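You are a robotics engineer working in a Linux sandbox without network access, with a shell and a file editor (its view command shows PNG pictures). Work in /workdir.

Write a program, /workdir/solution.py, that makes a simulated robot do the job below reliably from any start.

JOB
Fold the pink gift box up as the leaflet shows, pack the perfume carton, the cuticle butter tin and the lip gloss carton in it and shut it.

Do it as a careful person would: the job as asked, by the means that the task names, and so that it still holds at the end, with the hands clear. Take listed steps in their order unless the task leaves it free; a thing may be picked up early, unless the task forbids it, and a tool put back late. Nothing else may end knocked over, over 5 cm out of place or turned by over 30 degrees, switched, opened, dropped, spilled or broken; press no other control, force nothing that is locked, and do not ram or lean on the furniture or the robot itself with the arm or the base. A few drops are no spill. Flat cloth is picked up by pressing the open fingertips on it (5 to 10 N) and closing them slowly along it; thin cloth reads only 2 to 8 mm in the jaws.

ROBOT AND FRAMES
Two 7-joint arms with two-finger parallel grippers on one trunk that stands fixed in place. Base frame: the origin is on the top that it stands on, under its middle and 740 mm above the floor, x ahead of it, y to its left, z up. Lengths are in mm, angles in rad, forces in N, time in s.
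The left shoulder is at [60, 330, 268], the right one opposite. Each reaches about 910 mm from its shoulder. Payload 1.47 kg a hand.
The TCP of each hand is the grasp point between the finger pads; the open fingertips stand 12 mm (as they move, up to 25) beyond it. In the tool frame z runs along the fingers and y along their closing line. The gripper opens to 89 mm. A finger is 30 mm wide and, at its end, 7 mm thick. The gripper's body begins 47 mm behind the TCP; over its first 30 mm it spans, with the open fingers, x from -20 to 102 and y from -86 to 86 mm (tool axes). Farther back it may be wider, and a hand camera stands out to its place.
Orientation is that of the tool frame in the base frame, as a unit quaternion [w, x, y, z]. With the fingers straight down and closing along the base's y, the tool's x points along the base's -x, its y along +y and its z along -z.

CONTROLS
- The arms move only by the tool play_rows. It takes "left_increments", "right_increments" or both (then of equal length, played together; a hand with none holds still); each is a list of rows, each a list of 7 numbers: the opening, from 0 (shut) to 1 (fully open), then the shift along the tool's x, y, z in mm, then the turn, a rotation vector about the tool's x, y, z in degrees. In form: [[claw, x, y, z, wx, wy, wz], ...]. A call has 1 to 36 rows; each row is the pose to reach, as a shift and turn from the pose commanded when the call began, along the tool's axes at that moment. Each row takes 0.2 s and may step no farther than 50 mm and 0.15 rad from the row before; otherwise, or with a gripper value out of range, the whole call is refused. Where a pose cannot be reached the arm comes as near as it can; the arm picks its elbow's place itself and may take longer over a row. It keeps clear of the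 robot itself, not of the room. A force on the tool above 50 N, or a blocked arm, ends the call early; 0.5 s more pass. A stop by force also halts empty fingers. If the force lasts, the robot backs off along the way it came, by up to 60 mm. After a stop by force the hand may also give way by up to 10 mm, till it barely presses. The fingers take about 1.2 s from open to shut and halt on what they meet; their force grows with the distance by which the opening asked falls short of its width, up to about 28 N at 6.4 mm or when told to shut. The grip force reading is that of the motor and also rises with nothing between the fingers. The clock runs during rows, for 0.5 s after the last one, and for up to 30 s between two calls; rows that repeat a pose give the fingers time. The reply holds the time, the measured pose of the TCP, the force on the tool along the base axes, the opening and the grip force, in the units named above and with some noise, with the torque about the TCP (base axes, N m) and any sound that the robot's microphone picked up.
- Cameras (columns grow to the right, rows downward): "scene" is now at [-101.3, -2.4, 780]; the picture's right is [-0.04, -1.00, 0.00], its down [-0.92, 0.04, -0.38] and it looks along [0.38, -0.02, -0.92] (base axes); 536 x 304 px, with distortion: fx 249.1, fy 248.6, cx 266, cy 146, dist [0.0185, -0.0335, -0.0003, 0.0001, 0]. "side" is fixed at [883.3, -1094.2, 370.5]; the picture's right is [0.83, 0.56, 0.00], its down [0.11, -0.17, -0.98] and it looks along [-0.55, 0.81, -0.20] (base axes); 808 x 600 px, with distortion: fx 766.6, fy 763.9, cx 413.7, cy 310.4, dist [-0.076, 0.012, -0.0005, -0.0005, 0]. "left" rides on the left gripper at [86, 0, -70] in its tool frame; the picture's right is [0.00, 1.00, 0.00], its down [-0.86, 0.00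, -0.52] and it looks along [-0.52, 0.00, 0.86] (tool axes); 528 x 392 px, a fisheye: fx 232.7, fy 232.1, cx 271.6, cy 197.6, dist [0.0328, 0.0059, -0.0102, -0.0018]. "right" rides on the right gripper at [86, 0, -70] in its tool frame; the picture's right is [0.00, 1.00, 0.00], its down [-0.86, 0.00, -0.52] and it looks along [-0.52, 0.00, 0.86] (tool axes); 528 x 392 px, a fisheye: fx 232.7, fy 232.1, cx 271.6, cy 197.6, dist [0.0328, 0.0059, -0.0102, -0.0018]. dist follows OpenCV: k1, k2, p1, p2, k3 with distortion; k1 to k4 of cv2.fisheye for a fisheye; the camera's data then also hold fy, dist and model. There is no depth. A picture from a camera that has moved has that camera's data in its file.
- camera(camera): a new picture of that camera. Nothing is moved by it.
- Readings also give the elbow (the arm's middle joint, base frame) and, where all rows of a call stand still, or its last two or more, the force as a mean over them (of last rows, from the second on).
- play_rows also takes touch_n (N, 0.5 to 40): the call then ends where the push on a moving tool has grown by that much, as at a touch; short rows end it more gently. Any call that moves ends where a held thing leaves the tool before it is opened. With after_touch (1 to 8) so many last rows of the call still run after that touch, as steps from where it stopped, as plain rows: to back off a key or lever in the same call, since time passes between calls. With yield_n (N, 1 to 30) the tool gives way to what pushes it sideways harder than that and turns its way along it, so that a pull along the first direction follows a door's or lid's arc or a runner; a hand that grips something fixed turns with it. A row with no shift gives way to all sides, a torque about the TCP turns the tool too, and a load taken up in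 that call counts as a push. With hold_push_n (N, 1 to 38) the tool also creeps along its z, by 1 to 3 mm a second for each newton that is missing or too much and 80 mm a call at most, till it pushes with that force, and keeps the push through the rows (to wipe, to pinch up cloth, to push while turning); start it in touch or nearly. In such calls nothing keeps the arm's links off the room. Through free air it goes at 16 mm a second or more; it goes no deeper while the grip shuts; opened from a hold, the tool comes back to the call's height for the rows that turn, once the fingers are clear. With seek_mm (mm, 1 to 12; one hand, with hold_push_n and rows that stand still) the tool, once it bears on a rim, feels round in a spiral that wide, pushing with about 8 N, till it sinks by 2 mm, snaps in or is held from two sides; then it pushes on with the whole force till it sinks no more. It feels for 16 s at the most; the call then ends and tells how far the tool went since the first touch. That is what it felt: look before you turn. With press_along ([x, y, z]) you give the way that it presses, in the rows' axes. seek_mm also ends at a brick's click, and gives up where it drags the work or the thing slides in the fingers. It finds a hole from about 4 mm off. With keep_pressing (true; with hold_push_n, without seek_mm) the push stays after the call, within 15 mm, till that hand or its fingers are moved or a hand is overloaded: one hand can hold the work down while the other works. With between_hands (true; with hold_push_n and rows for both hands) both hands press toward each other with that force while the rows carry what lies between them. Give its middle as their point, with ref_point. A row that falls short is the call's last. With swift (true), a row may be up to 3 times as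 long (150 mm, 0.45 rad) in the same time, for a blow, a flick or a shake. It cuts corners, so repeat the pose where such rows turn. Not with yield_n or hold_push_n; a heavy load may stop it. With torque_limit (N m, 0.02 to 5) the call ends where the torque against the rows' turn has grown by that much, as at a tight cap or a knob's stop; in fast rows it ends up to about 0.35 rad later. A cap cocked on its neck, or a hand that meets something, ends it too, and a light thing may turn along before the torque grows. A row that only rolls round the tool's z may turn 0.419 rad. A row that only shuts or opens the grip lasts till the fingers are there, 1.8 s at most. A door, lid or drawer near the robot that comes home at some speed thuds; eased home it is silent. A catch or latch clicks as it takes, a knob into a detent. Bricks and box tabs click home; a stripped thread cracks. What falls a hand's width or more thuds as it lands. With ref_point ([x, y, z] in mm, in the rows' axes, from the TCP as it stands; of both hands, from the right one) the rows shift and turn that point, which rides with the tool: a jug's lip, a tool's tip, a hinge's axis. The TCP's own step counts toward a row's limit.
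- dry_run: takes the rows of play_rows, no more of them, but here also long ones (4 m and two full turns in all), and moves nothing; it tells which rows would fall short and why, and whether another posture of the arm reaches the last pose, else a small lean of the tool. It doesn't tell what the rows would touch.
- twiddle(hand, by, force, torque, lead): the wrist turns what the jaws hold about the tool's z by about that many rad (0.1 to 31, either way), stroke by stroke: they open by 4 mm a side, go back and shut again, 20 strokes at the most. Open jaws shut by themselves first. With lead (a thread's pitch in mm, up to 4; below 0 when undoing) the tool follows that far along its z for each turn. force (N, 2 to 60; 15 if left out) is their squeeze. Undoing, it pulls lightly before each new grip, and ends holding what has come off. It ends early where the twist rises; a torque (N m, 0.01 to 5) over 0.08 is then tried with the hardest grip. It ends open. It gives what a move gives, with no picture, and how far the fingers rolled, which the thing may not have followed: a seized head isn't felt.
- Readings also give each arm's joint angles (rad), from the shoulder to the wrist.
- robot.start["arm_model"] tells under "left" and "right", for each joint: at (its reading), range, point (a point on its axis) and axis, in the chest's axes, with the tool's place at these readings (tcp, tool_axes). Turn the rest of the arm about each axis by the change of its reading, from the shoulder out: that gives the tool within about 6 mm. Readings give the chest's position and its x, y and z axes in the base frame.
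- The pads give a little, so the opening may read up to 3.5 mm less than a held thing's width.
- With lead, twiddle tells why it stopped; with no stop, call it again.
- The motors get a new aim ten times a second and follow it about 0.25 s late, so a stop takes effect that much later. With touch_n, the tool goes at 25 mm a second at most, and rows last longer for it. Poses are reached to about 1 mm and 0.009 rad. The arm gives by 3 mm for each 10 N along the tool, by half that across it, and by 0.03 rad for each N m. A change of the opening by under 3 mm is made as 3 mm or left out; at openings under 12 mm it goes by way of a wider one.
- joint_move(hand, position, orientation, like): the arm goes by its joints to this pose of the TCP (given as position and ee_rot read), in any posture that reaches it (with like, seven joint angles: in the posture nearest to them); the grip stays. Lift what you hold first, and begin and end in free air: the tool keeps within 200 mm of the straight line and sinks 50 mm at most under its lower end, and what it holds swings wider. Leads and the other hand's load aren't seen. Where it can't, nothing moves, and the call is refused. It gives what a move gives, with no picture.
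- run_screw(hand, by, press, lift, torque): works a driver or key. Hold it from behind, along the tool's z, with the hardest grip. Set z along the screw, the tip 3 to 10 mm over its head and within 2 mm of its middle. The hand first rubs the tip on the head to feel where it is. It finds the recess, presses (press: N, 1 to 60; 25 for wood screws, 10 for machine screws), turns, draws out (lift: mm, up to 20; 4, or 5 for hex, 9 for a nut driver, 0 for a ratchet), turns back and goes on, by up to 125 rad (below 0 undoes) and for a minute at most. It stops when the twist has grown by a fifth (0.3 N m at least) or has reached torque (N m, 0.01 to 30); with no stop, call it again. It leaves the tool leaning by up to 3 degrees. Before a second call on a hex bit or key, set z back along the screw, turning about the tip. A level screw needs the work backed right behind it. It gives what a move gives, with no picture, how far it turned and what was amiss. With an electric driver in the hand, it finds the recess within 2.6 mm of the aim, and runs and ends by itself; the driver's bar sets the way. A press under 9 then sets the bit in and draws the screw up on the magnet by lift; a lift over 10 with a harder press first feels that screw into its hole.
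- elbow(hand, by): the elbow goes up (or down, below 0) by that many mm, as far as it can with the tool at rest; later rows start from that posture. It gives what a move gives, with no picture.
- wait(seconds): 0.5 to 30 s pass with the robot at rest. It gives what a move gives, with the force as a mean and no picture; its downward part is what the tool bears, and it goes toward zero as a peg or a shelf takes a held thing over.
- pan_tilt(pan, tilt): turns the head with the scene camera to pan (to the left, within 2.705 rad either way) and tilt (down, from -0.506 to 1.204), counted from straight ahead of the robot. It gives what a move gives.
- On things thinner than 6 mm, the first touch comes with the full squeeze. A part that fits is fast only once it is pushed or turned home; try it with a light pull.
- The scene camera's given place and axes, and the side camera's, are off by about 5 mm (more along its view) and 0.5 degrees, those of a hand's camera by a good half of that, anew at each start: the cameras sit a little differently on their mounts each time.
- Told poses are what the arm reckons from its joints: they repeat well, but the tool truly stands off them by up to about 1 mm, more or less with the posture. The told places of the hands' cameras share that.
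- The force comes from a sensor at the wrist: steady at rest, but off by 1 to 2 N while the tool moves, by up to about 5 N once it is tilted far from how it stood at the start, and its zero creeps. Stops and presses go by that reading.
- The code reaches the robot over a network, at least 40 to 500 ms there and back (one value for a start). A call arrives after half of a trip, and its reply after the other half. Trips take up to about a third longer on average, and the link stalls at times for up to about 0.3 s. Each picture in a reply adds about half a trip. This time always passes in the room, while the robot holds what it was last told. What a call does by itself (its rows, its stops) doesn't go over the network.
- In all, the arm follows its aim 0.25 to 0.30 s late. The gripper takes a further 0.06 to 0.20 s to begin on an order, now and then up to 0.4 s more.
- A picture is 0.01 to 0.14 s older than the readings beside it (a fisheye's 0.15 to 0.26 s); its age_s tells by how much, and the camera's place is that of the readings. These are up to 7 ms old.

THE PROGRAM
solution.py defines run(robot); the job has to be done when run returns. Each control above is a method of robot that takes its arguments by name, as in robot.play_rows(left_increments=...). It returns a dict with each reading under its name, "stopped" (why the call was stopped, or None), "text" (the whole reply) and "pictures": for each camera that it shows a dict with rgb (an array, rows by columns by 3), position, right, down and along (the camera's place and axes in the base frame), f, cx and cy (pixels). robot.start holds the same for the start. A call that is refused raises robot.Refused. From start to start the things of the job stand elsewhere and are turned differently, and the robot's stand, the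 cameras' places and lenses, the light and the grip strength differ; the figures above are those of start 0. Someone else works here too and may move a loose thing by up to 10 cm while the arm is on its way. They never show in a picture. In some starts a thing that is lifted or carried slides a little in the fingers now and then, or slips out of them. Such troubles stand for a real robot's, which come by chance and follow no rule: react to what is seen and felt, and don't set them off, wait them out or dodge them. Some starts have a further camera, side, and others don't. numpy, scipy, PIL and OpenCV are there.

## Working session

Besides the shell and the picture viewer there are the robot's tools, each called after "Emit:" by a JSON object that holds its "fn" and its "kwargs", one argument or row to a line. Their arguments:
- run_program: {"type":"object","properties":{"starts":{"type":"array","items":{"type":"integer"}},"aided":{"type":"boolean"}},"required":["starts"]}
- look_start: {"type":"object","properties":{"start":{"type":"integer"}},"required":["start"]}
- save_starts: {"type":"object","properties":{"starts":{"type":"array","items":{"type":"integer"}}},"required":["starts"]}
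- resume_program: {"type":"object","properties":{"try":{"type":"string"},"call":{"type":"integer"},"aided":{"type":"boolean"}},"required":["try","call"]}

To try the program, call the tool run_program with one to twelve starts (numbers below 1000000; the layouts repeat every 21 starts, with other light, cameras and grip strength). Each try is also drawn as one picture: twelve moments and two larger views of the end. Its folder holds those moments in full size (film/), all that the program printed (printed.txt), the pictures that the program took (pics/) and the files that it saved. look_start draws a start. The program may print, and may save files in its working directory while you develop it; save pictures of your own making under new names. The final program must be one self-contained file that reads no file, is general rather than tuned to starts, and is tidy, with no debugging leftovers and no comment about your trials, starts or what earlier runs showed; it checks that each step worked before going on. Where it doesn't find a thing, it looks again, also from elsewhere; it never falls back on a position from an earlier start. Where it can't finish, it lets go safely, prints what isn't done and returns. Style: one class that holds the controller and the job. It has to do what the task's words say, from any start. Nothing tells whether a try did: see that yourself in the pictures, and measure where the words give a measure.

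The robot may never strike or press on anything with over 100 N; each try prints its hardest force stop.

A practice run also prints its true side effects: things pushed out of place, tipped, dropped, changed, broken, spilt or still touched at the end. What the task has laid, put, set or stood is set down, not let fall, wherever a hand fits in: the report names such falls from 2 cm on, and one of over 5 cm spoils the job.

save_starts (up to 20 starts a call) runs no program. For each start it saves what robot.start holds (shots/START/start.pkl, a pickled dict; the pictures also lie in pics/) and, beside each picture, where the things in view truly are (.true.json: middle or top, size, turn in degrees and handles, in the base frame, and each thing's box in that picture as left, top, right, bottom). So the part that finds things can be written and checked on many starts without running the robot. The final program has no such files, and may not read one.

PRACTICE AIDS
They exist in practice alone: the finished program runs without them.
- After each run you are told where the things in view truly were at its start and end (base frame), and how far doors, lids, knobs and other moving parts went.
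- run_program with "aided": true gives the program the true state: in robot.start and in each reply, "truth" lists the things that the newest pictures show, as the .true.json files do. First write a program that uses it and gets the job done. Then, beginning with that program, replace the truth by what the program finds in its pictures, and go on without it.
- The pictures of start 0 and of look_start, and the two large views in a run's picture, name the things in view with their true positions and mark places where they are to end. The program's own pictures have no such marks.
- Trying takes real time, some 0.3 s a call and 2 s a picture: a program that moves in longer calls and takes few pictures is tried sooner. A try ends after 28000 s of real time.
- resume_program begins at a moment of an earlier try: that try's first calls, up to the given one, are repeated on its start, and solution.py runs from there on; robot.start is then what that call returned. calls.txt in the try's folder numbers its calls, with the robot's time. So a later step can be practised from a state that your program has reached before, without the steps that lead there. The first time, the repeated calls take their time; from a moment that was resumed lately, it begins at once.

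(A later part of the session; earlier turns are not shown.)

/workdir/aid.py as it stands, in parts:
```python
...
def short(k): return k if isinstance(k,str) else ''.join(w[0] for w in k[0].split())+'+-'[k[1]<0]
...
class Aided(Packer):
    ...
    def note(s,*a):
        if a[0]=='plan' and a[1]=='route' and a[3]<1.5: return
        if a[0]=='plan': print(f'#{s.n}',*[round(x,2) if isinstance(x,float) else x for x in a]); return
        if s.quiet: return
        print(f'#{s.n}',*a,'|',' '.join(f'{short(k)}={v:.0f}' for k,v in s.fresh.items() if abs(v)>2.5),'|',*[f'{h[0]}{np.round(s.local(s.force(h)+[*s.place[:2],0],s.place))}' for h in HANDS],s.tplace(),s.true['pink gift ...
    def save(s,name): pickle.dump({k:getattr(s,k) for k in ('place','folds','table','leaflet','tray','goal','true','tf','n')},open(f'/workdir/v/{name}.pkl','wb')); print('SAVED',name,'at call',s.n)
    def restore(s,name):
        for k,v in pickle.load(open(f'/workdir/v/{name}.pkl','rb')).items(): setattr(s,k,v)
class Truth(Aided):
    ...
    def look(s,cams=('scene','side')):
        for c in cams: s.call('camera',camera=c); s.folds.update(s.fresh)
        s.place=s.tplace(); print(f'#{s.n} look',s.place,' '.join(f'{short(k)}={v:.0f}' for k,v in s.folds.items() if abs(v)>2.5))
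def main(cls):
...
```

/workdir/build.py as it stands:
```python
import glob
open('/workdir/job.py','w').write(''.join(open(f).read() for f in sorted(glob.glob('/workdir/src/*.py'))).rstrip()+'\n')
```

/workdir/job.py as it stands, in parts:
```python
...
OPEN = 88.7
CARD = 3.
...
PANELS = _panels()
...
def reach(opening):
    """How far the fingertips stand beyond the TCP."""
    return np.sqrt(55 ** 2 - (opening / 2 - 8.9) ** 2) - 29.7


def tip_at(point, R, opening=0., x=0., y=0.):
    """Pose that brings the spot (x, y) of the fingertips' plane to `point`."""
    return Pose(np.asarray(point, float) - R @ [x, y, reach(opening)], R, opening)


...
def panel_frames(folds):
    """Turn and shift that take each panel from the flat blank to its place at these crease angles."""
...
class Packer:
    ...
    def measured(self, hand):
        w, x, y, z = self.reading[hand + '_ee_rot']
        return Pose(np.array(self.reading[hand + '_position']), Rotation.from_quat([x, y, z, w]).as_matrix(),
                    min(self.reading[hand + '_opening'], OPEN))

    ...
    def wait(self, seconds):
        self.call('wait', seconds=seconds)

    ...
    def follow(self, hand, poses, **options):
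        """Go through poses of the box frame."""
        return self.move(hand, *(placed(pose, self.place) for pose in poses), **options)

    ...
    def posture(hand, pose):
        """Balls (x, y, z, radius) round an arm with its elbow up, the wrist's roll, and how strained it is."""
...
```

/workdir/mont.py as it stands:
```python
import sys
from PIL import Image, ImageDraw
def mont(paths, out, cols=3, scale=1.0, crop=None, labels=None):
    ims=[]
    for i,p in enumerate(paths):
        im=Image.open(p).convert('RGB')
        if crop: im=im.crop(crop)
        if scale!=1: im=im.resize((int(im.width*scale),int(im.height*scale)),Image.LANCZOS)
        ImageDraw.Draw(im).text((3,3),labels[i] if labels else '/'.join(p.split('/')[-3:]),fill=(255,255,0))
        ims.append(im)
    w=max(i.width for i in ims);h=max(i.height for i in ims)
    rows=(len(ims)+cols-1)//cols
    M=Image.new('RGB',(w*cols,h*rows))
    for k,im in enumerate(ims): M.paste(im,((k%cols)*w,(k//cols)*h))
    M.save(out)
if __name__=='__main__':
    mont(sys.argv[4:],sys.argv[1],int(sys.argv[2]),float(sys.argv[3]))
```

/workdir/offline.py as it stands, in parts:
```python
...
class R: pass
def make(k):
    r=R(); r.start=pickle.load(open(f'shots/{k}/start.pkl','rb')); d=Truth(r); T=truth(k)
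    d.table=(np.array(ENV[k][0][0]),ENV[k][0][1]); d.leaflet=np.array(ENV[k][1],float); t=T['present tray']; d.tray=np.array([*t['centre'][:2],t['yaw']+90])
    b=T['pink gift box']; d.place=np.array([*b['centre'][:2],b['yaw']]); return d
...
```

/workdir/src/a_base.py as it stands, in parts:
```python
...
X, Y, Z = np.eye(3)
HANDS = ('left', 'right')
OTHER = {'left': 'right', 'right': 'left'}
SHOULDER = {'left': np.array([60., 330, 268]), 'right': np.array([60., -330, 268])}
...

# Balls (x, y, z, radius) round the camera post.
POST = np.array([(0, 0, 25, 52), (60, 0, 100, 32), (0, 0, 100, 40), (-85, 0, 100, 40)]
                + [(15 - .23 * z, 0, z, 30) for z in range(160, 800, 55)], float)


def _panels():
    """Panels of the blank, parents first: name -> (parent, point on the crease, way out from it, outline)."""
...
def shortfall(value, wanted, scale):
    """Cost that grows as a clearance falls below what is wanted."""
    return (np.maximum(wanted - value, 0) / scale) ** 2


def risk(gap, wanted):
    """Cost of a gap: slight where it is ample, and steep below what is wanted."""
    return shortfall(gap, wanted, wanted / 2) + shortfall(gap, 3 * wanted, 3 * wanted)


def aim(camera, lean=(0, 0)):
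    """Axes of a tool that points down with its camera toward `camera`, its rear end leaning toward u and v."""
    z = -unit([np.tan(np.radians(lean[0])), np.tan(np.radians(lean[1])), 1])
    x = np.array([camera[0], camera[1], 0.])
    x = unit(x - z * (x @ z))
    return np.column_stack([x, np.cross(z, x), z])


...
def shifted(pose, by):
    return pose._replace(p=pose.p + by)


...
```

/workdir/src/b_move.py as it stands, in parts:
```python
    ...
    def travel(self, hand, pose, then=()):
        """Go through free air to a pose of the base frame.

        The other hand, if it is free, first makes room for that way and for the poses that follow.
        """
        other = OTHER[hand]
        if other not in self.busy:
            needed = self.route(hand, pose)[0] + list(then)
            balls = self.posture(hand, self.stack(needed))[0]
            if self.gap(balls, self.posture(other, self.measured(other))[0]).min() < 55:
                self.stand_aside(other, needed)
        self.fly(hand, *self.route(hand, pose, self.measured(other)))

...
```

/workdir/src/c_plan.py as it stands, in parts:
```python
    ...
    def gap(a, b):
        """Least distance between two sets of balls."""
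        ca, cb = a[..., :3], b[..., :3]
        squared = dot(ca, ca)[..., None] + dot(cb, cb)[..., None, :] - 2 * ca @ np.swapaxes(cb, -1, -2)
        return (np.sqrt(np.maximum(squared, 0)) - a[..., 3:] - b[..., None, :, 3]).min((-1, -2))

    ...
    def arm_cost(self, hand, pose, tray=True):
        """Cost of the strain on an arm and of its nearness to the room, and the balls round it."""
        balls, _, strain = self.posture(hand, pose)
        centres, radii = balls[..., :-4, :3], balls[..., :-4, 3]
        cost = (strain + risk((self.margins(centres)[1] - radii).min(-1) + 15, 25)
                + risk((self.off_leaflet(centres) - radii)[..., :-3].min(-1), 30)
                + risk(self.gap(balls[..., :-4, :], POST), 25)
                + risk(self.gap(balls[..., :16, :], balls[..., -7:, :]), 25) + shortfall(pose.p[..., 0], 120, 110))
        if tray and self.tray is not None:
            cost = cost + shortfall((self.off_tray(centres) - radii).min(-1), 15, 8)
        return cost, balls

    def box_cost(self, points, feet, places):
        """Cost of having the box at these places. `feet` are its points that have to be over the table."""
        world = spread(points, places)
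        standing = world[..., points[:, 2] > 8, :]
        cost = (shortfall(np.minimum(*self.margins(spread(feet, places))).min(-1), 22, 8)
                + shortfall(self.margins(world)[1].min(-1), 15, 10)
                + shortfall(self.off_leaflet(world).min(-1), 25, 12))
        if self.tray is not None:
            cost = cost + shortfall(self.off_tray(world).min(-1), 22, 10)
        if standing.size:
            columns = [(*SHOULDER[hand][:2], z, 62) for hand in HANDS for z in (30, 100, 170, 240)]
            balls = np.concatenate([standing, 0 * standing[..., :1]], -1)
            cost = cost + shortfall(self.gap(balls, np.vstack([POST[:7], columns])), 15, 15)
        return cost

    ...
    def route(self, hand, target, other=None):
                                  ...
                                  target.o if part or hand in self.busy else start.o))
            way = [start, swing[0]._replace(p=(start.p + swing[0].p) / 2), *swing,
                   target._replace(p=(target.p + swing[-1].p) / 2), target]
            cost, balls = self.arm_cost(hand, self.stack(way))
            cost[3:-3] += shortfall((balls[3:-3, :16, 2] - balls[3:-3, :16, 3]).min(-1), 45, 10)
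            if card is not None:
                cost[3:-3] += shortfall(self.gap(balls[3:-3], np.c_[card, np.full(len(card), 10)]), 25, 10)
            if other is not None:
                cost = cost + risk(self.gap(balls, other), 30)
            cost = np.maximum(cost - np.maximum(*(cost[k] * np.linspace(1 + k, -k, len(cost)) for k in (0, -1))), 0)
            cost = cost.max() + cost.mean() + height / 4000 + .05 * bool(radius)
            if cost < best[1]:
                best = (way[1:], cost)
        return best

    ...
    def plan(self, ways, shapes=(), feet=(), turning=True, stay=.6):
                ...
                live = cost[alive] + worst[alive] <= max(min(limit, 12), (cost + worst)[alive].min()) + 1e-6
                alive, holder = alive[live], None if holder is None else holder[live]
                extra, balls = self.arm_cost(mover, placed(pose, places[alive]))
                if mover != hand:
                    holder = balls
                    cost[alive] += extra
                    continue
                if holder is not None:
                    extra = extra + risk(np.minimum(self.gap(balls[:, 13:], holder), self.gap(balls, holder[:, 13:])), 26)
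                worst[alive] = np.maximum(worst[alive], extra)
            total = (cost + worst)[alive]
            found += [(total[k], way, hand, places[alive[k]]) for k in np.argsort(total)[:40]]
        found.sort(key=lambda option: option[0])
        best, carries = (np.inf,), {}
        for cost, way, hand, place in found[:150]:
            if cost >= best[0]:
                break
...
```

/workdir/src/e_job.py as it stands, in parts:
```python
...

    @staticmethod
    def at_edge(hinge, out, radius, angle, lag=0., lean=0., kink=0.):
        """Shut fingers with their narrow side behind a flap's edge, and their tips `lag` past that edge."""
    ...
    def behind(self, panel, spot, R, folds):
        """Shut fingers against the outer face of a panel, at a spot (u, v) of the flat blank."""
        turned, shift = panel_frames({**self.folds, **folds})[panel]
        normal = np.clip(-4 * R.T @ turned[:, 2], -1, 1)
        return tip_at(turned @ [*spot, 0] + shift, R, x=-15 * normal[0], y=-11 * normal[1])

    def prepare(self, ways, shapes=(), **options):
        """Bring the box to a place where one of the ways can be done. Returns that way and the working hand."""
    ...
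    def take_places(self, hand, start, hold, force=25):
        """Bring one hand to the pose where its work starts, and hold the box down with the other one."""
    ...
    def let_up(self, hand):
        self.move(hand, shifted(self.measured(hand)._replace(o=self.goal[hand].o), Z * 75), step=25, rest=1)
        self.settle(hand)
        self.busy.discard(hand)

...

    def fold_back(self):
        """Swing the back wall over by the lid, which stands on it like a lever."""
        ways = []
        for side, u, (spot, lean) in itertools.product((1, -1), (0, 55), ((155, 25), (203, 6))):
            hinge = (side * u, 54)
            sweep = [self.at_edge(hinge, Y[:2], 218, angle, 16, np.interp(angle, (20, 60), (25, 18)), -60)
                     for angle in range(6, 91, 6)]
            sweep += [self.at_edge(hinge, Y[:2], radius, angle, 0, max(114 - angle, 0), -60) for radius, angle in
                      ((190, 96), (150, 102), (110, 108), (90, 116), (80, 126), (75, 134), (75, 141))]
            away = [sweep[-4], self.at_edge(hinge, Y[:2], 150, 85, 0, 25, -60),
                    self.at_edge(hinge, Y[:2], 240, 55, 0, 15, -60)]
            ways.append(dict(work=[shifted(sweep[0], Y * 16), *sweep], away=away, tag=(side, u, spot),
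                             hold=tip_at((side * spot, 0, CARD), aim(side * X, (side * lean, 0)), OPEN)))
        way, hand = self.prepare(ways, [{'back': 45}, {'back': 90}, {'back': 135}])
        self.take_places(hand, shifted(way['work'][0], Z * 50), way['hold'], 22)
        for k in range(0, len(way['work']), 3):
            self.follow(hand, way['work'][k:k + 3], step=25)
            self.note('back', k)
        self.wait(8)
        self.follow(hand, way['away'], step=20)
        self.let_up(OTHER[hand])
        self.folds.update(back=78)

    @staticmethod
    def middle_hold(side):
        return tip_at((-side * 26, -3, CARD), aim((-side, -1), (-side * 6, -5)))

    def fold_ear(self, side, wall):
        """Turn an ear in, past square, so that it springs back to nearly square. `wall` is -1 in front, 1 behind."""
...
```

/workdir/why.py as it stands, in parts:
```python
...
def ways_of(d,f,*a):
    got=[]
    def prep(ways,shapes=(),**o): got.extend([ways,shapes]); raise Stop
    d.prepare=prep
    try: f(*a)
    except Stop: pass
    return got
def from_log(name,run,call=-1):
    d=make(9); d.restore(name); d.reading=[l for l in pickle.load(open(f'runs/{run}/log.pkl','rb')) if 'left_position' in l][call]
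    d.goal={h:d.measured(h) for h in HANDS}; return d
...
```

Emit:
{"fn": "resume_program", "kwargs": {
  "try": "034_start9",
  "call": 55,
  "aided": true
}}

```text
start 9: the program ran to its end; ended at 217 s after 35 calls; force stops 0; side effects: none; picture: runs/037_start9/film.png
truly, at the start (base frame, mm): pink gift box middle [184.0, -114.0, 2.0], turned 56.0 degrees; perfume carton middle [505.0, 158.0, 13.0], turned -65.0 degrees; pink gift box inside top [181.0, -111.0, 3.0], turned 56.0 degrees; cuticle butter tin middle [432.0, 125.0, 13.0], turned -65.0 degrees; lip gloss carton middle [569.0, 187.0, 13.0], turned -65.0 degrees; pink gift box right front ear middle [318.0, -66.0, 2.0], turned to -0.0 degrees (shut 90.0, open 0.0); present tray middle [496.0, 154.0, 5.0], turned -65.0 degrees; pink gift box front wall middle [255.0, -161.0, 2.0], turned to 0.0 degrees (shut 90.0, open 0.0); pink gift box right outer wall middle [254.0, -10.0, 2.0], turned to -0.0 degrees (shut 90.0, open 0.0); pink gift box right wall top middle [273.0, 19.0, 2.0], turned to 0.0 degrees (shut 90.0, open 0.0); pink gift box right inner wall middle [292.0, 48.0, 2.0], turned to 0.0 degrees (shut 90.0, open 0.0); pink gift box left front ear middle [191.0, -255.0, 2.0], turned to -0.0 degrees (shut 90.0, open 0.0); pink gift box right back ear middle [178.0, 28.0, 2.0], turned to 0.0 degrees (shut 90.0, open 0.0); pink gift box back wall middle [113.0, -66.0, 2.0], turned to -0.0 degrees (shut 90.0, open 0.0); pink gift box left outer wall middle [115.0, -218.0, 2.0], turned to -0.0 degrees (shut 90.0, open 0.0)
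truly, at the end (base frame, mm): pink gift box middle [133.0, -151.0, 2.0], turned -30.0 degrees; perfume carton middle [505.0, 158.0, 13.0], turned -65.0 degrees; pink gift box inside top [135.0, -148.0, 3.0], turned -30.0 degrees; cuticle butter tin middle [432.0, 125.0, 13.0], turned -65.0 degrees; lip gloss carton middle [569.0, 187.0, 13.0], turned -65.0 degrees; pink gift box tuck flap middle [159.0, -108.0, 166.0], turned to -2.4 degrees (shut 90.0, open 0.0); pink gift box lid middle [174.0, -82.0, 92.0], turned to 70.9 degrees (shut 90.0, open 0.0); pink gift box right lid wing middle [265.0, -135.0, 92.0], turned to 0.3 degrees (shut 90.0, open 0.0); pink gift box front wall middle [98.0, -211.0, 29.0], turned to 60.4 degrees (shut 90.0, open 0.0); pink gift box right front ear middle [196.0, -269.0, 27.0], turned to -4.4 degrees (shut 90.0, open 0.0); pink gift box left lid wing middle [83.0, -29.0, 92.0], turned to 0.1 degrees (shut 90.0, open 0.0); pink gift box back wall middle [173.0, -84.0, 23.0], turned to 41.9 degrees (shut 90.0, open 0.0); pink gift box left front ear middle [0.0, -155.0, 27.0], turned to -4.4 degrees (shut 90.0, open 0.0); pink gift box right outer wall middle [241.0, -214.0, 2.0], turned to 0.1 degrees (shut 90.0, open 0.0); pink gift box right back ear middle [270.0, -143.0, 22.0], turned to 0.2 degrees (shut 90.0, open 0.0); pink gift box right wall top middle [272.0, -232.0, 2.0], turned to -1.1 degrees (shut 90.0, open 0.0)
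truly, parts that move: pink gift box right front ear turns from 90 (shut) to 0 (open) degrees: -0 at the start, -6.7 to -0 on the way, -4.4 at the end; pink gift box front wall turns from 90 (shut) to 0 (open) degrees: 0 at the start, 0 to 89.8 on the way, 60.4 at the end; pink gift box right outer wall turns from 90 (shut) to 0 (open) degrees: -0 at the start, -1.1 to 0.2 on the way, 0.1 at the end; pink gift box right wall top turns from 90 (shut) to 0 (open) degrees: 0 at the start, -2 to 0 on the way, -1.1 at the end; pink gift box right inner wall turns from 90 (shut) to 0 (open) degrees: 0 at the start, 0 to 1.5 on the way, 1 at the end; pink gift box left front ear turns from 90 (shut) to 0 (open) degrees: -0 at the start, -6.7 to -0 on the way, -4.4 at the end; pink gift box right back ear turns from 90 (shut) to 0 (open) degrees: 0 at the start, 0 to 0.2 on the way, 0.2 at the end; pink gift box back wall turns from 90 (shut) to 0 (open) degrees: -0 at the start, -0.1 to 79.3 on the way, 41.9 at the end
#55 plan 2.6 left [ 135. -150.  -30.] (1, 0, 155)
#66 look [ 134. -150.  -30.] front=85 tuck=23 fe+=-7 fe-=-7
#66 plan 1.58 left [ 134. -150.  -30.] (1, 0, 155)
#75 back 0 | tuck=31 fe+=-7 lid=4 front=84 | l[-0.  2.  0.] r[-3.  1. 22.] [ 134. -151.  -30.] 0
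#76 back 3 | tuck=32 fe+=-7 lid=11 front=84 back=13 | l[-1.  2. -0.] r[-2.  1. 22.] [ 134. -151.  -30.] 1
#77 back 6 | tuck=34 fe+=-7 lid=14 front=84 back=29 | l[-0.  1. -0.] r[-2.  1. 22.] [ 134. -151.  -30.] 1
#78 back 9 | tuck=33 fe+=-7 lid=13 front=84 back=49 | l[-1.  1.  0.] r[-3.  1. 22.] [ 134. -151.  -30.] 0
#79 back 12 | tuck=32 fe+=-7 lid=12 front=84 back=70 | l[-0.  1.  0.] r[-3.  1. 22.] [ 134. -151.  -30.] 0
#80 back 15 | tuck=24 lid=51 fe+=-7 back=70 front=84 | l[-1. -1.  4.] r[-2.  0. 22.] [ 134. -151.  -30.] 0
#81 back 18 | lid=106 back=68 fe+=-7 tuck=14 front=81 | l[-1.  0.  4.] r[-2.  0. 22.] [ 134. -151.  -30.] 0
#82 back 21 | lid=117 back=79 tuck=-19 fe+=-4 front=40 | l[-3.  1. 10.] r[-2.  0. 22.] [ 134. -151.  -30.] 0
#87 look [ 133. -151.  -30.] front=60 back=42 lid=71 fe+=-4 fe-=-7
SAVED s9c at call 87
#87 plan 1.19 right [310.   0. -60.] None
   ! 90 left hand out of reach, approached as far as the arm can: row 28 (row 28: the arm would meet the other arm; short by 7.0 mm and 0.0 rad)
   ! 90 stopped in row 28 (left hand): the arm was blocked (arm near the other arm); the commanded pose is now the measured one
BLOCKED 90 stopped in row 28 (left hand): the arm was blocked (arm near the other arm); the commanded pose is now the measured one [[-0.86, -0.46, 2.05, 1.51, 0.41, 1.42, 0.63], [0.39, -0.79, -0.46, 2.44, -0.33, 1.45, 0.36]]
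         ~^^^    d.fold_ear(1,-1); d.look(); d.save('s9d')  File "/workdir/job.py", line 717, in fold_ear                ~~~~~~~~~~~~^^^^^^^^^^^^^^^^^^^^^^^^^^^^^^^^^^^^^^^^^^^^^^^^^^^^^^^^^^^    self.carry(*carry)
```

```bash
cd /workdir && python - <<'E'
from why import *
for call in (-3,-2,-1):
    d=from_log('s9c','037_start9',call)
    for h in HANDS:
        b=d.posture(h,d.measured(h))[0]; print(h,d.measured(h).p,'elbow true',d.reading[h+'_elbow'],'model',b[24,:3], 'wrist',b[16,:3],'hub',b[15,:3])
    a,b=[d.posture(h,d.measured(h))[0] for h in HANDS]
    G=np.linalg.norm(a[:,None,:3]-b[None,:,:3],axis=-1)-a[:,None,3]-b[None,:,3]; print(G.min(),np.unravel_index(G.argmin(),G.shape))
E
python mont.py v/a.png 2 1 $(ls runs/037_start9/film/*.png | sed -n '11p;12p')
```

```text
left [241.5  34.  217.4] elbow true [146.9, 489.1, 504.0] model [  2.1 398.1 552. ] wrist [220.1 141.8 451.3] hub [274.4  89.1 459. ]
right [ 329.7 -402.6  290.1] elbow true [-95.0, -418.2, 506.2] model [ -82.9 -292.1  526.4] wrist [ 256.4 -382.1  537.1] hub [ 329.8 -401.6  540.1]
312.31115138240085 (np.int64(10), np.int64(32))
left [241.5  34.1 217.4] elbow true [147.0, 489.8, 504.0] model [  2.  398.1 551.9] wrist [220.1 141.9 451.3] hub [274.4  89.2 459. ]
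right [ 330.8 -402.4  289.6] elbow true [-93.9, -417.9, 506.9] model [ -82.  -292.6  526.9] wrist [ 257.4 -382.   536.6] hub [ 330.9 -401.4  539.6]
312.3997402762602 (np.int64(10), np.int64(32))
left [ 133.9 -218.2  288.9] elbow true [-4.0, 184.1, 518.9] model [ 77.1 203.4 536.9] wrist [ 124.3 -144.6  536.4] hub [ 134.5 -219.9  538.9]
right [ 330.7 -402.4  289.6] elbow true [-93.9, -417.9, 506.9] model [ -82.  -292.3  526.9] wrist [ 257.3 -382.4  536.6] hub [ 330.8 -401.9  539.6]
29.78290910390406 (np.int64(15), np.int64(19))
```

View /workdir/v/a.png

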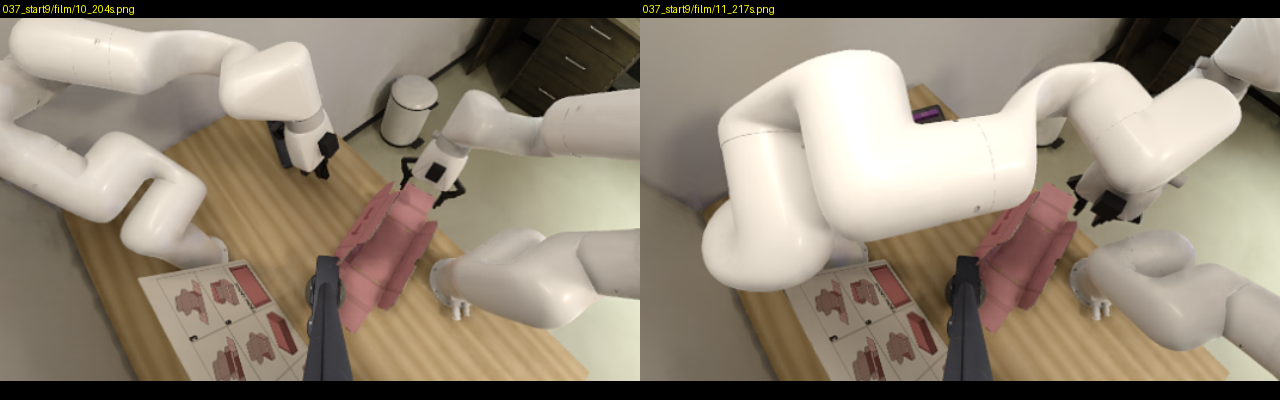

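```bash
cd /workdir && python - <<'E'
s=open('src/e_job.py').read()
a=s.index("            hinge = (side * u, 54)"); b=s.index("            ways.append(dict(work=[shifted(sweep[0], Y * 16)")
s=s[:a]+'''            sweep = [self.at_edge((side * u, 54), Y[:2], 218, angle, 16, np.interp(angle, (20, 60), (25, 8)), -60)
                     for angle in range(6, 97, 6)]
            sweep += [self.behind('tuck' if v > 221 else 'lid', (side * u, v), aim(Y, (0, max(102 - back - lid, 0))),
                                  dict(back=back, lid=lid, tuck=30)) for v, back, lid in
                      ((250, 80, 12), (226, 83, 11), (205, 88, 10), (180, 96, 8), (160, 108, 6), (148, 122, 5),
                       (142, 132, 4), (142, 139, 4))]
            away = [self.behind('lid', (side * u, 160), aim(Y), dict(back=108, lid=0)),
                    self.behind('lid', (side * u, 215), aim(Y, (0, 12)), dict(back=82, lid=0)),
                    self.at_edge((side * u, 54), Y[:2], 240, 55, 0, 10, -60)]
'''+s[b:]
s=s.replace("normal = np.clip(-4 * R.T @ turned[:, 2], -1, 1)","normal = np.clip(-4 * R.T @ turned[:, 2], -1, 1)")
open('src/e_job.py','w').write(s)
s=open('src/c_plan.py').read()
s=s.replace("""                + risk(self.gap(balls[..., :16, :], balls[..., -7:, :]), 25) + shortfall(pose.p[..., 0], 120, 110))
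""","""                + risk(self.gap(balls[..., :16, :], balls[..., -7:, :]), 25)
                + risk(self.gap(balls[..., :20, :], COLUMN[OTHER[hand]]), 30) + shortfall(pose.p[..., 0], 120, 110))
""")
s=s.replace("risk(self.gap(balls, other), 30)","risk(self.gap(balls, other) - 20, 25)")
s=s.replace("risk(np.minimum(self.gap(balls[:, 13:], holder), self.gap(balls, holder[:, 13:])), 26)","risk(np.minimum(self.gap(balls[:, 13:], holder), self.gap(balls, holder[:, 13:])) - 20, 20)")
s=s.replace("""            columns = [(*SHOULDER[hand][:2], z, 62) for hand in HANDS for z in (30, 100, 170, 240)]
""","")
s=s.replace("np.vstack([POST[:7], columns])","np.vstack([POST[:7], COLUMN['left'][:3], COLUMN['right'][:3]])")
open('src/c_plan.py','w').write(s)
s=open('src/a_base.py').read()
s=s.replace("""# Balls (x, y, z, radius) round the camera post.
""","""# Balls (x, y, z, radius) round the camera post, and round the room that an arm takes up over its own foot.
""")
s=s.replace("""for z in range(160, 800, 55)], float)
""","""for z in range(160, 800, 55)], float)
COLUMN = {hand: np.array([(*SHOULDER[hand][:2], z, 62 if z < 200 else 100) for z in range(30, 600, 70)])
          for hand in HANDS}
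""")
open('src/a_base.py','w').write(s)
s=open('src/b_move.py').read()
s=s.replace(".min() < 55:",".min() < 75:")
open('src/b_move.py','w').write(s)
E
python build.py; python offline.py 9;  python offline.py 2
```

```text
fold_front ()   4.16 right [ 210. -100.   56.] (1, array([1., 0., 0.])) left 0.6 s
lift_tuck ()   1.03 left [ 235. -125.    0.] (45, array([1., 0., 0.]), 15) left 1.2 s
fold_back ()   3.15 left [160. -75. -30.] (1, 0, 155) left 2.5 s
fold_ear (1, -1)   1.07 left [210. -50. -15.] None left 1.2 s
fold_ear (1, 1)   0.22 left [210. -50. -15.] None None 0.6 s
raise_side (1,)   7.55 left [185. -50.  75.] None right 3.4 s
roll_side (1,)   1.16 left [210. -50.  75.] None right 0.8 s
fold_ear (-1, -1)   1.05 right [260.   0. 135.] None right 0.7 s
fold_ear (-1, 1)   0.03 right [260.   0. 135.] None None 0.8 s
raise_side (-1,)   6.73 left [210.  75. 150.] None right 1.2 s
roll_side (-1,)   1.26 right [235.  50. 135.] None right 0.9 s
fold_front ()   50.72 right [ 100. -158.  -94.] (-1, array([-1., -0., -0.])) None 0.1 s
lift_tuck ()   7.49 left [  85. -125.  -45.] (45, array([-0., -1., -0.]), -15) left 4.3 s
fold_back ()   4.65 left [ 135. -150.  -45.] (1, 0, 155) left 5.5 s
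fold_ear (1, -1)   2.8 right [ 260. -225.  -75.] None left 4.4 s
fold_ear (1, 1)   3.45 right [ 260. -225.  -75.] None None 5.1 s
raise_side (1,)   6.38 right [ 260. -225.  -75.] None None 2.3 s
roll_side (1,)   2.22 right [ 335.  150. -105.] None left 3.5 s
fold_ear (-1, -1)   0.93 left [ 310.   50. -120.] None right 1.5 s
fold_ear (-1, 1)   0.28 left [ 310.   50. -120.] None None 1.0 s
raise_side (-1,)   5.99 left [ 310.   50. -120.] None None 2.2 s
roll_side (-1,)   1.95 right [235.  50. 120.] None right 1.7 s
```

Emit:
{"fn": "resume_program", "kwargs": {
  "try": "034_start9",
  "call": 55,
  "aided": true
}}

```text
start 9: the program ran to its end; ended at 273 s after 63 calls; force stops 1, the hardest at 50 N; side effects: gift left front ear is still touched; gift lid is still touched; gift flap is still touched; picture: runs/038_start9/film.png
truly, at the start (base frame, mm): pink gift box middle [184.0, -114.0, 2.0], turned 56.0 degrees; perfume carton middle [505.0, 158.0, 13.0], turned -65.0 degrees; pink gift box inside top [181.0, -111.0, 3.0], turned 56.0 degrees; cuticle butter tin middle [432.0, 125.0, 13.0], turned -65.0 degrees; lip gloss carton middle [569.0, 187.0, 13.0], turned -65.0 degrees; pink gift box right front ear middle [318.0, -66.0, 2.0], turned to -0.0 degrees (shut 90.0, open 0.0); present tray middle [496.0, 154.0, 5.0], turned -65.0 degrees; pink gift box front wall middle [255.0, -161.0, 2.0], turned to 0.0 degrees (shut 90.0, open 0.0); pink gift box right outer wall middle [254.0, -10.0, 2.0], turned to -0.0 degrees (shut 90.0, open 0.0); pink gift box right wall top middle [273.0, 19.0, 2.0], turned to 0.0 degrees (shut 90.0, open 0.0); pink gift box right inner wall middle [292.0, 48.0, 2.0], turned to 0.0 degrees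 (shut 90.0, open 0.0); pink gift box left front ear middle [191.0, -255.0, 2.0], turned to -0.0 degrees (shut 90.0, open 0.0); pink gift box right back ear middle [178.0, 28.0, 2.0], turned to 0.0 degrees (shut 90.0, open 0.0); pink gift box back wall middle [113.0, -66.0, 2.0], turned to -0.0 degrees (shut 90.0, open 0.0); pink gift box left outer wall middle [115.0, -218.0, 2.0], turned to -0.0 degrees (shut 90.0, open 0.0)
truly, at the end (base frame, mm): pink gift box middle [188.0, -43.0, 13.0], turned -26.0 degrees; perfume carton middle [505.0, 158.0, 13.0], turned -65.0 degrees; pink gift box inside top [190.0, -39.0, 13.0], turned -26.0 degrees; cuticle butter tin middle [432.0, 125.0, 13.0], turned -65.0 degrees; lip gloss carton middle [569.0, 187.0, 13.0], turned -65.0 degrees; pink gift box tuck flap middle [227.0, 37.0, 130.0], turned to 22.8 degrees (shut 90.0, open 0.0); pink gift box lid middle [236.0, 55.0, 54.0], turned to 96.9 degrees (shut 90.0, open 0.0); pink gift box back wall middle [225.0, 33.0, 2.0], turned to 11.8 degrees (shut 90.0, open 0.0); pink gift box left lid wing middle [142.0, 102.0, 54.0], turned to 0.2 degrees (shut 90.0, open 0.0); pink gift box right lid wing middle [331.0, 8.0, 54.0], turned to 0.3 degrees (shut 90.0, open 0.0); pink gift box front wall middle [162.0, -95.0, 55.0], turned to 67.8 degrees (shut 90.0, open 0.0); pink gift box left back ear middle [123.0, 82.0, 2.0], turned to 1.2 degrees (shut 90.0, open 0.0); pink gift box right back ear middle [327.0, -19.0, 2.0], turned to 0.7 degrees (shut 90.0, open 0.0); pink gift box left outer wall middle [76.0, 13.0, 13.0], turned to 0.8 degrees (shut 90.0, open 0.0); pink gift box right outer wall middle [300.0, -98.0, 13.0], turned to 0.1 degrees (shut 90.0, open 0.0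); pink gift box right front ear middle [263.0, -147.0, 53.0], turned to -4.4 degrees (shut 90.0, open 0.0)
truly, parts that move: pink gift box right front ear turns from 90 (shut) to 0 (open) degrees: -0 at the start, -6.7 to -0 on the way, -4.4 at the end; pink gift box front wall turns from 90 (shut) to 0 (open) degrees: 0 at the start, 0 to 89.6 on the way, 67.8 at the end; pink gift box right outer wall turns from 90 (shut) to 0 (open) degrees: -0 at the start, -0.7 to 0.5 on the way, 0.1 at the end; pink gift box right wall top turns from 90 (shut) to 0 (open) degrees: 0 at the start, -0.9 to 0 on the way, -0.8 at the end; pink gift box right inner wall turns from 90 (shut) to 0 (open) degrees: 0 at the start, 0 to 1.2 on the way, 0.7 at the end; pink gift box left front ear turns from 90 (shut) to 0 (open) degrees: -0 at the start, -6.7 to -0 on the way, -5.2 at the end; pink gift box right back ear turns from 90 (shut) to 0 (open) degrees: 0 at the start, 0 to 0.7 on the way, 0.7 at the end; pink gift box back wall turns from 90 (shut) to 0 (open) degrees: -0 at the start, -0 to 81 on the way, 11.8 at the end
#55 plan 3.36 left [160. -75. -30.] (1, 0, 155)
#66 look [160. -75. -30.] front=85 tuck=23 fe+=-7 fe-=-7
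#66 plan 2.37 left [160. -75. -30.] (1, 0, 155)
#75 back 0 | tuck=30 fe+=-7 lid=3 front=84 | l[ 1.  2. -0.] r[-4.  1. 22.] [160. -76. -30.] 0
#76 back 3 | tuck=32 fe+=-7 lid=11 front=84 back=13 | l[-0.  1. -1.] r[-4.  2. 21.] [160. -76. -30.] 0
#77 back 6 | tuck=34 fe+=-7 lid=14 front=84 back=29 | l[-0.  1. -1.] r[-4.  1. 22.] [160. -76. -30.] 0
#78 back 9 | tuck=34 fe+=-7 lid=14 front=84 back=48 | l[-1.  1.  0.] r[-3.  1. 22.] [160. -76. -30.] 0
#79 back 12 | tuck=33 fe+=-7 lid=13 front=84 back=68 | l[1. 1. 1.] r[-3.  1. 22.] [160. -76. -30.] 0
#80 back 15 | tuck=31 fe+=-7 lid=10 front=84 back=81 | l[0. 0. 1.] r[-2. -1. 23.] [160. -76. -30.] 0
#81 back 18 | tuck=24 lid=84 fe+=-7 back=44 front=84 | l[ 0. -0.  3.] r[-1. -1. 22.] [160. -76. -30.] 0
#82 back 21 | lid=124 tuck=23 fe+=-7 front=81 back=46 | l[-0. -0.  1.] r[-1. -1. 22.] [160. -76. -30.] 0
#83 back 24 | lid=124 tuck=22 fe+=-7 front=71 back=52 | l[0. 0. 1.] r[-1. -1. 22.] [160. -76. -30.] 0
#88 look [159. -77. -30.] front=71 back=39 lid=76 tuck=22 fe+=-7 fe-=-7
SAVED s9c at call 88
#88 plan 1.1 left [210. -50. -15.] None
#98 look [165. -69. -31.] front=68 back=35 lid=69 tuck=22 fe+=-5 fe-=-7
#98 plan 1.44 left [210. -50. -15.] None
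#107 look [174. -57. -31.] front=66 back=34 lid=65 tuck=21 fe+=-4 fe-=-6
#107 plan 1.79 left [210. -50. -15.] None
#115 look [182. -43. -31.] front=56 back=34 lid=65 tuck=21 fe+=-4 fe-=-6
#115 plan 2.19 left [210. -50. -15.] None
   ! 118 stopped in row 25 (right hand): the force on the tool passed its limit at 50 N (the readings are from after the stop); the commanded pose is now the measured one
BLOCKED 118 stopped in row 25 (right hand): the force on the tool passed its limit at 50 N (the readings are from after the stop); the commanded pose is now the measured one [[-1.19, 0.56, 2.08, 1.84, -0.49, 1.6, 0.43], [0.71, -0.13, 0.44, 2.55, 0.09, 0.7, 1.62]]
         ~^^^    d.fold_ear(1,-1); d.look(); d.save('s9d')  File "/workdir/job.py", line 721, in fold_ear                ~~~~~~~~~~~~^^^^^^^^^^^^^^^^^^^^^^^^^^^^^^^^^^^^^^^^^^^^^^^^^^^^^^^^^^^    self.carry(*carry)
```

```bash
cd /workdir && python - <<'E'
s=open('src/e_job.py').read()
a=s.index("    def fold_back(self):"); b=s.index("    @staticmethod\n    def middle_hold")
s=s[:a]+'''    def fold_back(self):
        """Swing the back wall up by the tuck flap's edge, then push it on over by the lid."""
        ways = []
        for side, u, (spot, lean) in itertools.product((1, -1), (0, 55), ((155, 25), (203, 6))):
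            hinge = (side * u, 54)
            up = [self.at_edge(hinge, Y[:2], 218, angle, 16, np.interp(angle, (20, 70), (25, 0)), 22)
                  for angle in range(6, 115, 6)]
            over = [self.at_edge(hinge, Y[:2], np.interp(angle, (90, 130), (167, 140)), angle, 28,
                                 np.interp(angle, (55, 105), (25, 0))) for angle in range(39, 142, 6)]
            ways.append(dict(work=[shifted(up[0], Y * 16), *up, *over], up=up, over=over, tag=(side, u, spot),
                             hold=tip_at((side * spot, 0, CARD), aim(side * X, (side * lean, 0)), OPEN)))
        way, hand = self.prepare(ways, [{'back': 45}, {'back': 90}, {'back': 135}])
        up, over = way['up'], way['over']
        self.take_places(hand, shifted(way['work'][0], Z * 50), way['hold'], 22)
        self.follow(hand, [way['work'][0], *up], step=25)
        self.note('up')
        self.wait(5)
        self.follow(hand, [*up[:7:-1], shifted(up[7], Y * 15), over[0]], step=25)
        self.note('again')
        for k in range(0, len(over), 4):
            self.follow(hand, over[k:k + 4], step=25)
            self.note('back', k)
        self.wait(8)
        self.follow(hand, [*over[:3:-1], shifted(over[4], Y * 15 + Z * 90)], step=25)
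        self.let_up(OTHER[hand])
        self.folds.update(back=78)

'''+s[b:]
open('src/e_job.py','w').write(s)
E
python build.py
cat > solution.py <<'E'
import sys; sys.path.insert(0,'/workdir')
from aid import *
@main(Truth)
def run(d):
    d.restore('s9b')
    d.fold_back(); d.look(); d.save('s9c')
    if d.folds['back']<70: return
    d.fold_ear(1,-1); d.look(); d.save('s9d')
    d.fold_ear(1,1); d.look(); d.save('s9e')
E
```

```text
(no output)
```

Emit:
{"fn": "resume_program", "kwargs": {
  "try": "034_start9",
  "call": 55,
  "aided": true
}}

```text
start 9: the program ran to its end; ended at 318 s after 75 calls; force stops 0; side effects: none; picture: runs/039_start9/film.png
truly, at the start (base frame, mm): pink gift box middle [184.0, -114.0, 2.0], turned 56.0 degrees; perfume carton middle [505.0, 158.0, 13.0], turned -65.0 degrees; pink gift box inside top [181.0, -111.0, 3.0], turned 56.0 degrees; cuticle butter tin middle [432.0, 125.0, 13.0], turned -65.0 degrees; lip gloss carton middle [569.0, 187.0, 13.0], turned -65.0 degrees; pink gift box right front ear middle [318.0, -66.0, 2.0], turned to -0.0 degrees (shut 90.0, open 0.0); present tray middle [496.0, 154.0, 5.0], turned -65.0 degrees; pink gift box front wall middle [255.0, -161.0, 2.0], turned to 0.0 degrees (shut 90.0, open 0.0); pink gift box right outer wall middle [254.0, -10.0, 2.0], turned to -0.0 degrees (shut 90.0, open 0.0); pink gift box right wall top middle [273.0, 19.0, 2.0], turned to 0.0 degrees (shut 90.0, open 0.0); pink gift box right inner wall middle [292.0, 48.0, 2.0], turned to 0.0 degrees (shut 90.0, open 0.0); pink gift box left front ear middle [191.0, -255.0, 2.0], turned to -0.0 degrees (shut 90.0, open 0.0); pink gift box right back ear middle [178.0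, 28.0, 2.0], turned to 0.0 degrees (shut 90.0, open 0.0); pink gift box back wall middle [113.0, -66.0, 2.0], turned to -0.0 degrees (shut 90.0, open 0.0); pink gift box left outer wall middle [115.0, -218.0, 2.0], turned to -0.0 degrees (shut 90.0, open 0.0)
truly, at the end (base frame, mm): pink gift box middle [206.0, -97.0, 2.0], turned -29.0 degrees; perfume carton middle [505.0, 158.0, 13.0], turned -65.0 degrees; pink gift box inside top [208.0, -93.0, 3.0], turned -29.0 degrees; cuticle butter tin middle [432.0, 125.0, 13.0], turned -65.0 degrees; lip gloss carton middle [569.0, 187.0, 13.0], turned -65.0 degrees; pink gift box right lid wing middle [327.0, -83.0, 117.0], turned to 41.3 degrees (shut 90.0, open 0.0); pink gift box front wall middle [177.0, -149.0, 32.0], turned to 80.4 degrees (shut 90.0, open 0.0); pink gift box back wall middle [236.0, -42.0, 32.0], turned to 73.9 degrees (shut 90.0, open 0.0); pink gift box lid middle [247.0, -22.0, 113.0], turned to 1.0 degrees (shut 90.0, open 0.0); pink gift box right back ear middle [308.0, -108.0, 37.0], turned to 79.3 degrees (shut 90.0, open 0.0); pink gift box right wall top middle [346.0, -174.0, 2.0], turned to -0.7 degrees (shut 90.0, open 0.0); pink gift box right inner wall middle [376.0, -191.0, 2.0], turned to 0.7 degrees (shut 90.0, open 0.0); pink gift box left lid wing middle [155.0, 28.0, 113.0], turned to 0.2 degrees (shut 90.0, open 0.0); pink gift box left front ear middle [77.0, -96.0, 31.0], turned to -6.6 degrees (shut 90.0, open 0.0); pink gift box left back ear middle [137.0, 13.0, 30.0], turned to -1.1 degrees (shut 90.0, open 0.0); pink gift box right outer wall middle [315.0, -157.0, 2.0], turned to 0.1 degrees (shut 90.0, open 0.0)
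truly, parts that move: pink gift box right front ear turns from 90 (shut) to 0 (open) degrees: -0 at the start, -6.7 to 143.2 on the way, 84.2 at the end; pink gift box front wall turns from 90 (shut) to 0 (open) degrees: 0 at the start, 0 to 92.6 on the way, 80.4 at the end; pink gift box right outer wall turns from 90 (shut) to 0 (open) degrees: -0 at the start, -0 to 0.1 on the way, 0.1 at the end; pink gift box right wall top turns from 90 (shut) to 0 (open) degrees: 0 at the start, -0.9 to 0 on the way, -0.7 at the end; pink gift box right inner wall turns from 90 (shut) to 0 (open) degrees: 0 at the start, 0 to 1 on the way, 0.7 at the end; pink gift box left front ear turns from 90 (shut) to 0 (open) degrees: -0 at the start, -6.7 to -0 on the way, -6.6 at the end; pink gift box right back ear turns from 90 (shut) to 0 (open) degrees: 0 at the start, -3.5 to 134.3 on the way, 79.3 at the end; pink gift box back wall turns from 90 (shut) to 0 (open) degrees: -0 at the start, -0 to 137.1 on the way, 73.9 at the end
#55 plan 3.29 left [160. -75. -30.] (1, 0, 155)
#66 look [160. -77. -30.] front=85 tuck=23 fe+=-7 fe-=-7
#66 plan 2.16 left [160. -77. -30.] (1, 0, 155)
#75 up | tuck=32 fe+=-7 lid=11 back=98 front=84 | l[-1.  0.  1.] r[-3.  0. 22.] [160. -77. -30.] 0
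#77 again | tuck=24 fe+=-7 back=51 front=84 | l[-0.  0.  0.] r[-3.  0. 22.] [160. -77. -30.] 0
#78 back 0 | tuck=24 fe+=-7 back=56 front=84 | l[ 0.  0. -0.] r[-3.  0. 22.] [160. -77. -30.] 0
#79 back 4 | tuck=24 fe+=-7 back=80 front=84 | l[-0.  0. -0.] r[-3.  0. 22.] [160. -77. -30.] 0
#80 back 8 | lid=5 tuck=24 fe+=-7 back=102 front=84 | l[0. 1. 0.] r[-3. -0. 22.] [160. -77. -30.] 0
#81 back 12 | lid=5 fe+=-7 tuck=24 back=127 front=84 | l[-0.  1.  0.] r[-2.  0. 22.] [160. -77. -30.] 0
#82 back 16 | lid=10 fe+=-7 front=84 back=136 tuck=24 | l[1. 2. 1.] r[-2.  0. 22.] [160. -78. -30.] 0
#87 look [159. -78. -30.] front=84 back=79 tuck=24 fe+=-7 fe-=-7
SAVED s9c at call 87
#87 plan 0.87 right [ 210. -100.  -30.] None
#98 look [ 209. -102.  -30.] front=85 back=76 tuck=24 fe+=-7 fe-=-7
#98 plan 0.07 right [ 209. -102.  -30.] None
#105 ear 0 | fe+=12 front=92 back=76 fe-=-7 | l[ 4.  1. 25.] r[-0. -1. -0.] [ 209. -102.  -30.] 0
#106 ear 4 | fe+=76 front=93 back=76 fe-=-7 | l[ 4.  1. 24.] r[ 2. -1. -0.] [ 209. -102.  -30.] 0
#107 ear 8 | fe+=132 front=85 back=76 fe-=-7 | l[ 4.  1. 25.] r[1. 1. 0.] [ 209. -102.  -30.] 0
#108 ear 12 | fe+=143 front=81 back=76 fe-=-7 | l[ 3.  1. 25.] r[ 1.  0. -0.] [ 209. -102.  -30.] 0
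#114 look [ 208. -100.  -30.] front=80 back=76 tuck=24 fe+=84 fe-=-7
SAVED s9d at call 114
#114 plan 0.05 right [ 208. -100.  -30.] None
#121 ear 0 | be+=13 front=80 back=86 fe-=-7 fe+=84 | l[ 4. -1. 22.] r[ 0.  1. -1.] [ 208. -100.  -30.] 0
#122 ear 4 | be+=78 front=80 back=87 fe+=84 fe-=-7 | l[ 4. -1. 23.] r[ 1.  2. -1.] [ 208. -100.  -30.] 0
#123 ear 8 | be+=121 front=80 fe+=84 back=72 w+=59 fe-=-7 | l[-1.  2. 26.] r[2. 0. 2.] [206. -98. -29.] 0
#124 ear 12 | be+=134 front=80 fe+=84 back=68 w+=72 fe-=-7 | l[-1.  2. 26.] r[3. 0. 2.] [206. -98. -29.] 0
#130 look [206. -97. -29.] front=80 back=74 tuck=24 fe+=84 be+=79 w+=41 fe-=-7
SAVED s9e at call 130
```

```bash
cd /workdir
cat > clash.py <<'E'
from aid import *
def gboxes(o):
    h=o/2; t=reach(o); B={}
    for s in (1,-1):
        k='+-'[s<0]; Yr=lambda a,b: sorted((s*a,s*b))
        B['tip'+k]=((-15,15),Yr(h,h+7),(t-10,t)); B['fin'+k]=((-15,15),Yr(h,h+13),(t-41,t-10))
        B['fin2'+k]=((-15,15),Yr(h,h+18),(t-50,t-41))
        B['kn'+k]=((-16,16),Yr(max(h*.5-5,0),36+h*.7),(-45,t-50)); B['kn2'+k]=((-16,16),Yr(0,50+.8*h),(-75,t-58))
    B['body0']=((-22,22),(-52,52),(-65,-45)); B['body1']=((-30,30),(-52,52),(-85,-65)); B['body']=((-37,37),(-52,52),(-154,-85))
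    B['side']=((-57,-33),(-28,28),(-119,-83)); B['cam']=((74,110),(-15,15),(-100,-65)); B['brk']=((37,90),(-15,15),(-135,-100)); B['wrist']=((-42,42),(-42,42),(-290,-154))
    return {k:np.array(v,float) for k,v in B.items()}
_S={}
def samples(name):
    if name not in _S:
        P=np.array(PANELS[name][3],np.float32); g=np.array([(u,v) for u in np.arange(P[:,0].min(),P[:,0].max(),4) for v in np.arange(P[:,1].min(),P[:,1].max(),4) if cv2.pointPolygonTest(P,(float(u),float(v)),False)>=0]).reshape(-1,2)
        e=np.vstack([np.linspace(a,b,int(np.linalg.norm(a-b)/2)+2) for a,b in zip(P,np.roll(P,1,0))]); q=np.vstack([g,e]); _S[name]=np.c_[q,np.full(len(q),1.5)]
    return _S[name]
def clash(pose,folds,lim=8,extra=None):
    B=gboxes(pose.o); out=[]
    sets={short(n):samples(n)@R.T+t for n,(R,t) in panel_frames(folds).items() if n}
    sets.update(extra or {})
    for name,W in sets.items():
        Q=(W-pose.p)@pose.R; best=(99,'')
        for k,b in B.items():
            dd=np.maximum(b[:,0]-Q,Q-b[:,1]); dist=(np.linalg.norm(np.maximum(dd,0),axis=1)+np.minimum(dd.max(1),0)).min()-1.5
            best=min(best,(dist,k))
        if best[0]<lim: out.append(f'{name}:{best[1]}={best[0]:.0f}')
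    low=min((pose.R@np.array(c)+pose.p)[2] for b in B.values() for c in itertools.product(*b))
    if low<lim: out.append(f'table={low:.0f}')
    return ' '.join(out)
def tools(a,b):
    A=np.vstack([np.array(list(itertools.product(*[np.linspace(l,h,int((h-l)/8)+2) for l,h in bx]))) for bx in gboxes(a.o).values()])@a.R.T+a.p
    Q=(A-b.p)@b.R; return min(((lambda dd:(np.linalg.norm(np.maximum(dd,0),axis=1)+np.minimum(dd.max(1),0)).min())(np.maximum(bx[:,0]-Q,Q-bx[:,1])).round(),k) for k,bx in gboxes(b.o).items())
E
python - <<'E'
from why import *; from clash import *
d=make(9); d.restore('s9d'); ways,_=ways_of(d,d.fold_ear,1,1); W=ways[0]['work']
for P,a in zip(W,np.r_[0,np.linspace(-15,152,13)]): print(int(a),clash(P,{**d.folds,('back ear',1):max(a,0),'back':80},15),tools(P,ways[0]['hold']))
print(clash(ways[0]['hold'],d.folds,25))
E
```

```text
0  (np.float64(148.0), 'side')
-15 be+:fin+=5 w+:side=12 (np.float64(127.0), 'side')
-1 be+:fin+=-1 (np.float64(134.0), 'side')
12 be+:fin+=1 (np.float64(136.0), 'side')
26 be+:fin+=3 (np.float64(131.0), 'side')
40 be+:fin+=4 (np.float64(126.0), 'side')
54 be+:tip+=4 w+:side=12 (np.float64(119.0), 'side')
68 back:tip-=14 be+:tip+=3 w+:body1=9 (np.float64(113.0), 'body0')
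82 be+:tip+=1 w+:body0=-2 (np.float64(103.0), 'body0')
96 be+:tip-=-0 w+:kn2-=2 (np.float64(92.0), 'body')
110 fe+:kn+=14 be+:tip-=1 w+:kn2-=10 (np.float64(79.0), 'body')
124 fe+:kn+=10 be+:tip-=1 w+:kn2-=6 (np.float64(72.0), 'body')
138 back:tip-=14 fe+:kn2+=6 be+:tip-=1 w+:kn2-=0 (np.float64(66.0), 'body')
152 back:fin-=8 lid:kn2-=5 fe+:kn2+=5 be+:tip-=0 w+:kn2-=-4 (np.float64(56.0), 'body')
floor:tip+=-2 front:body0=5 fe-:cam=18 table=1
```

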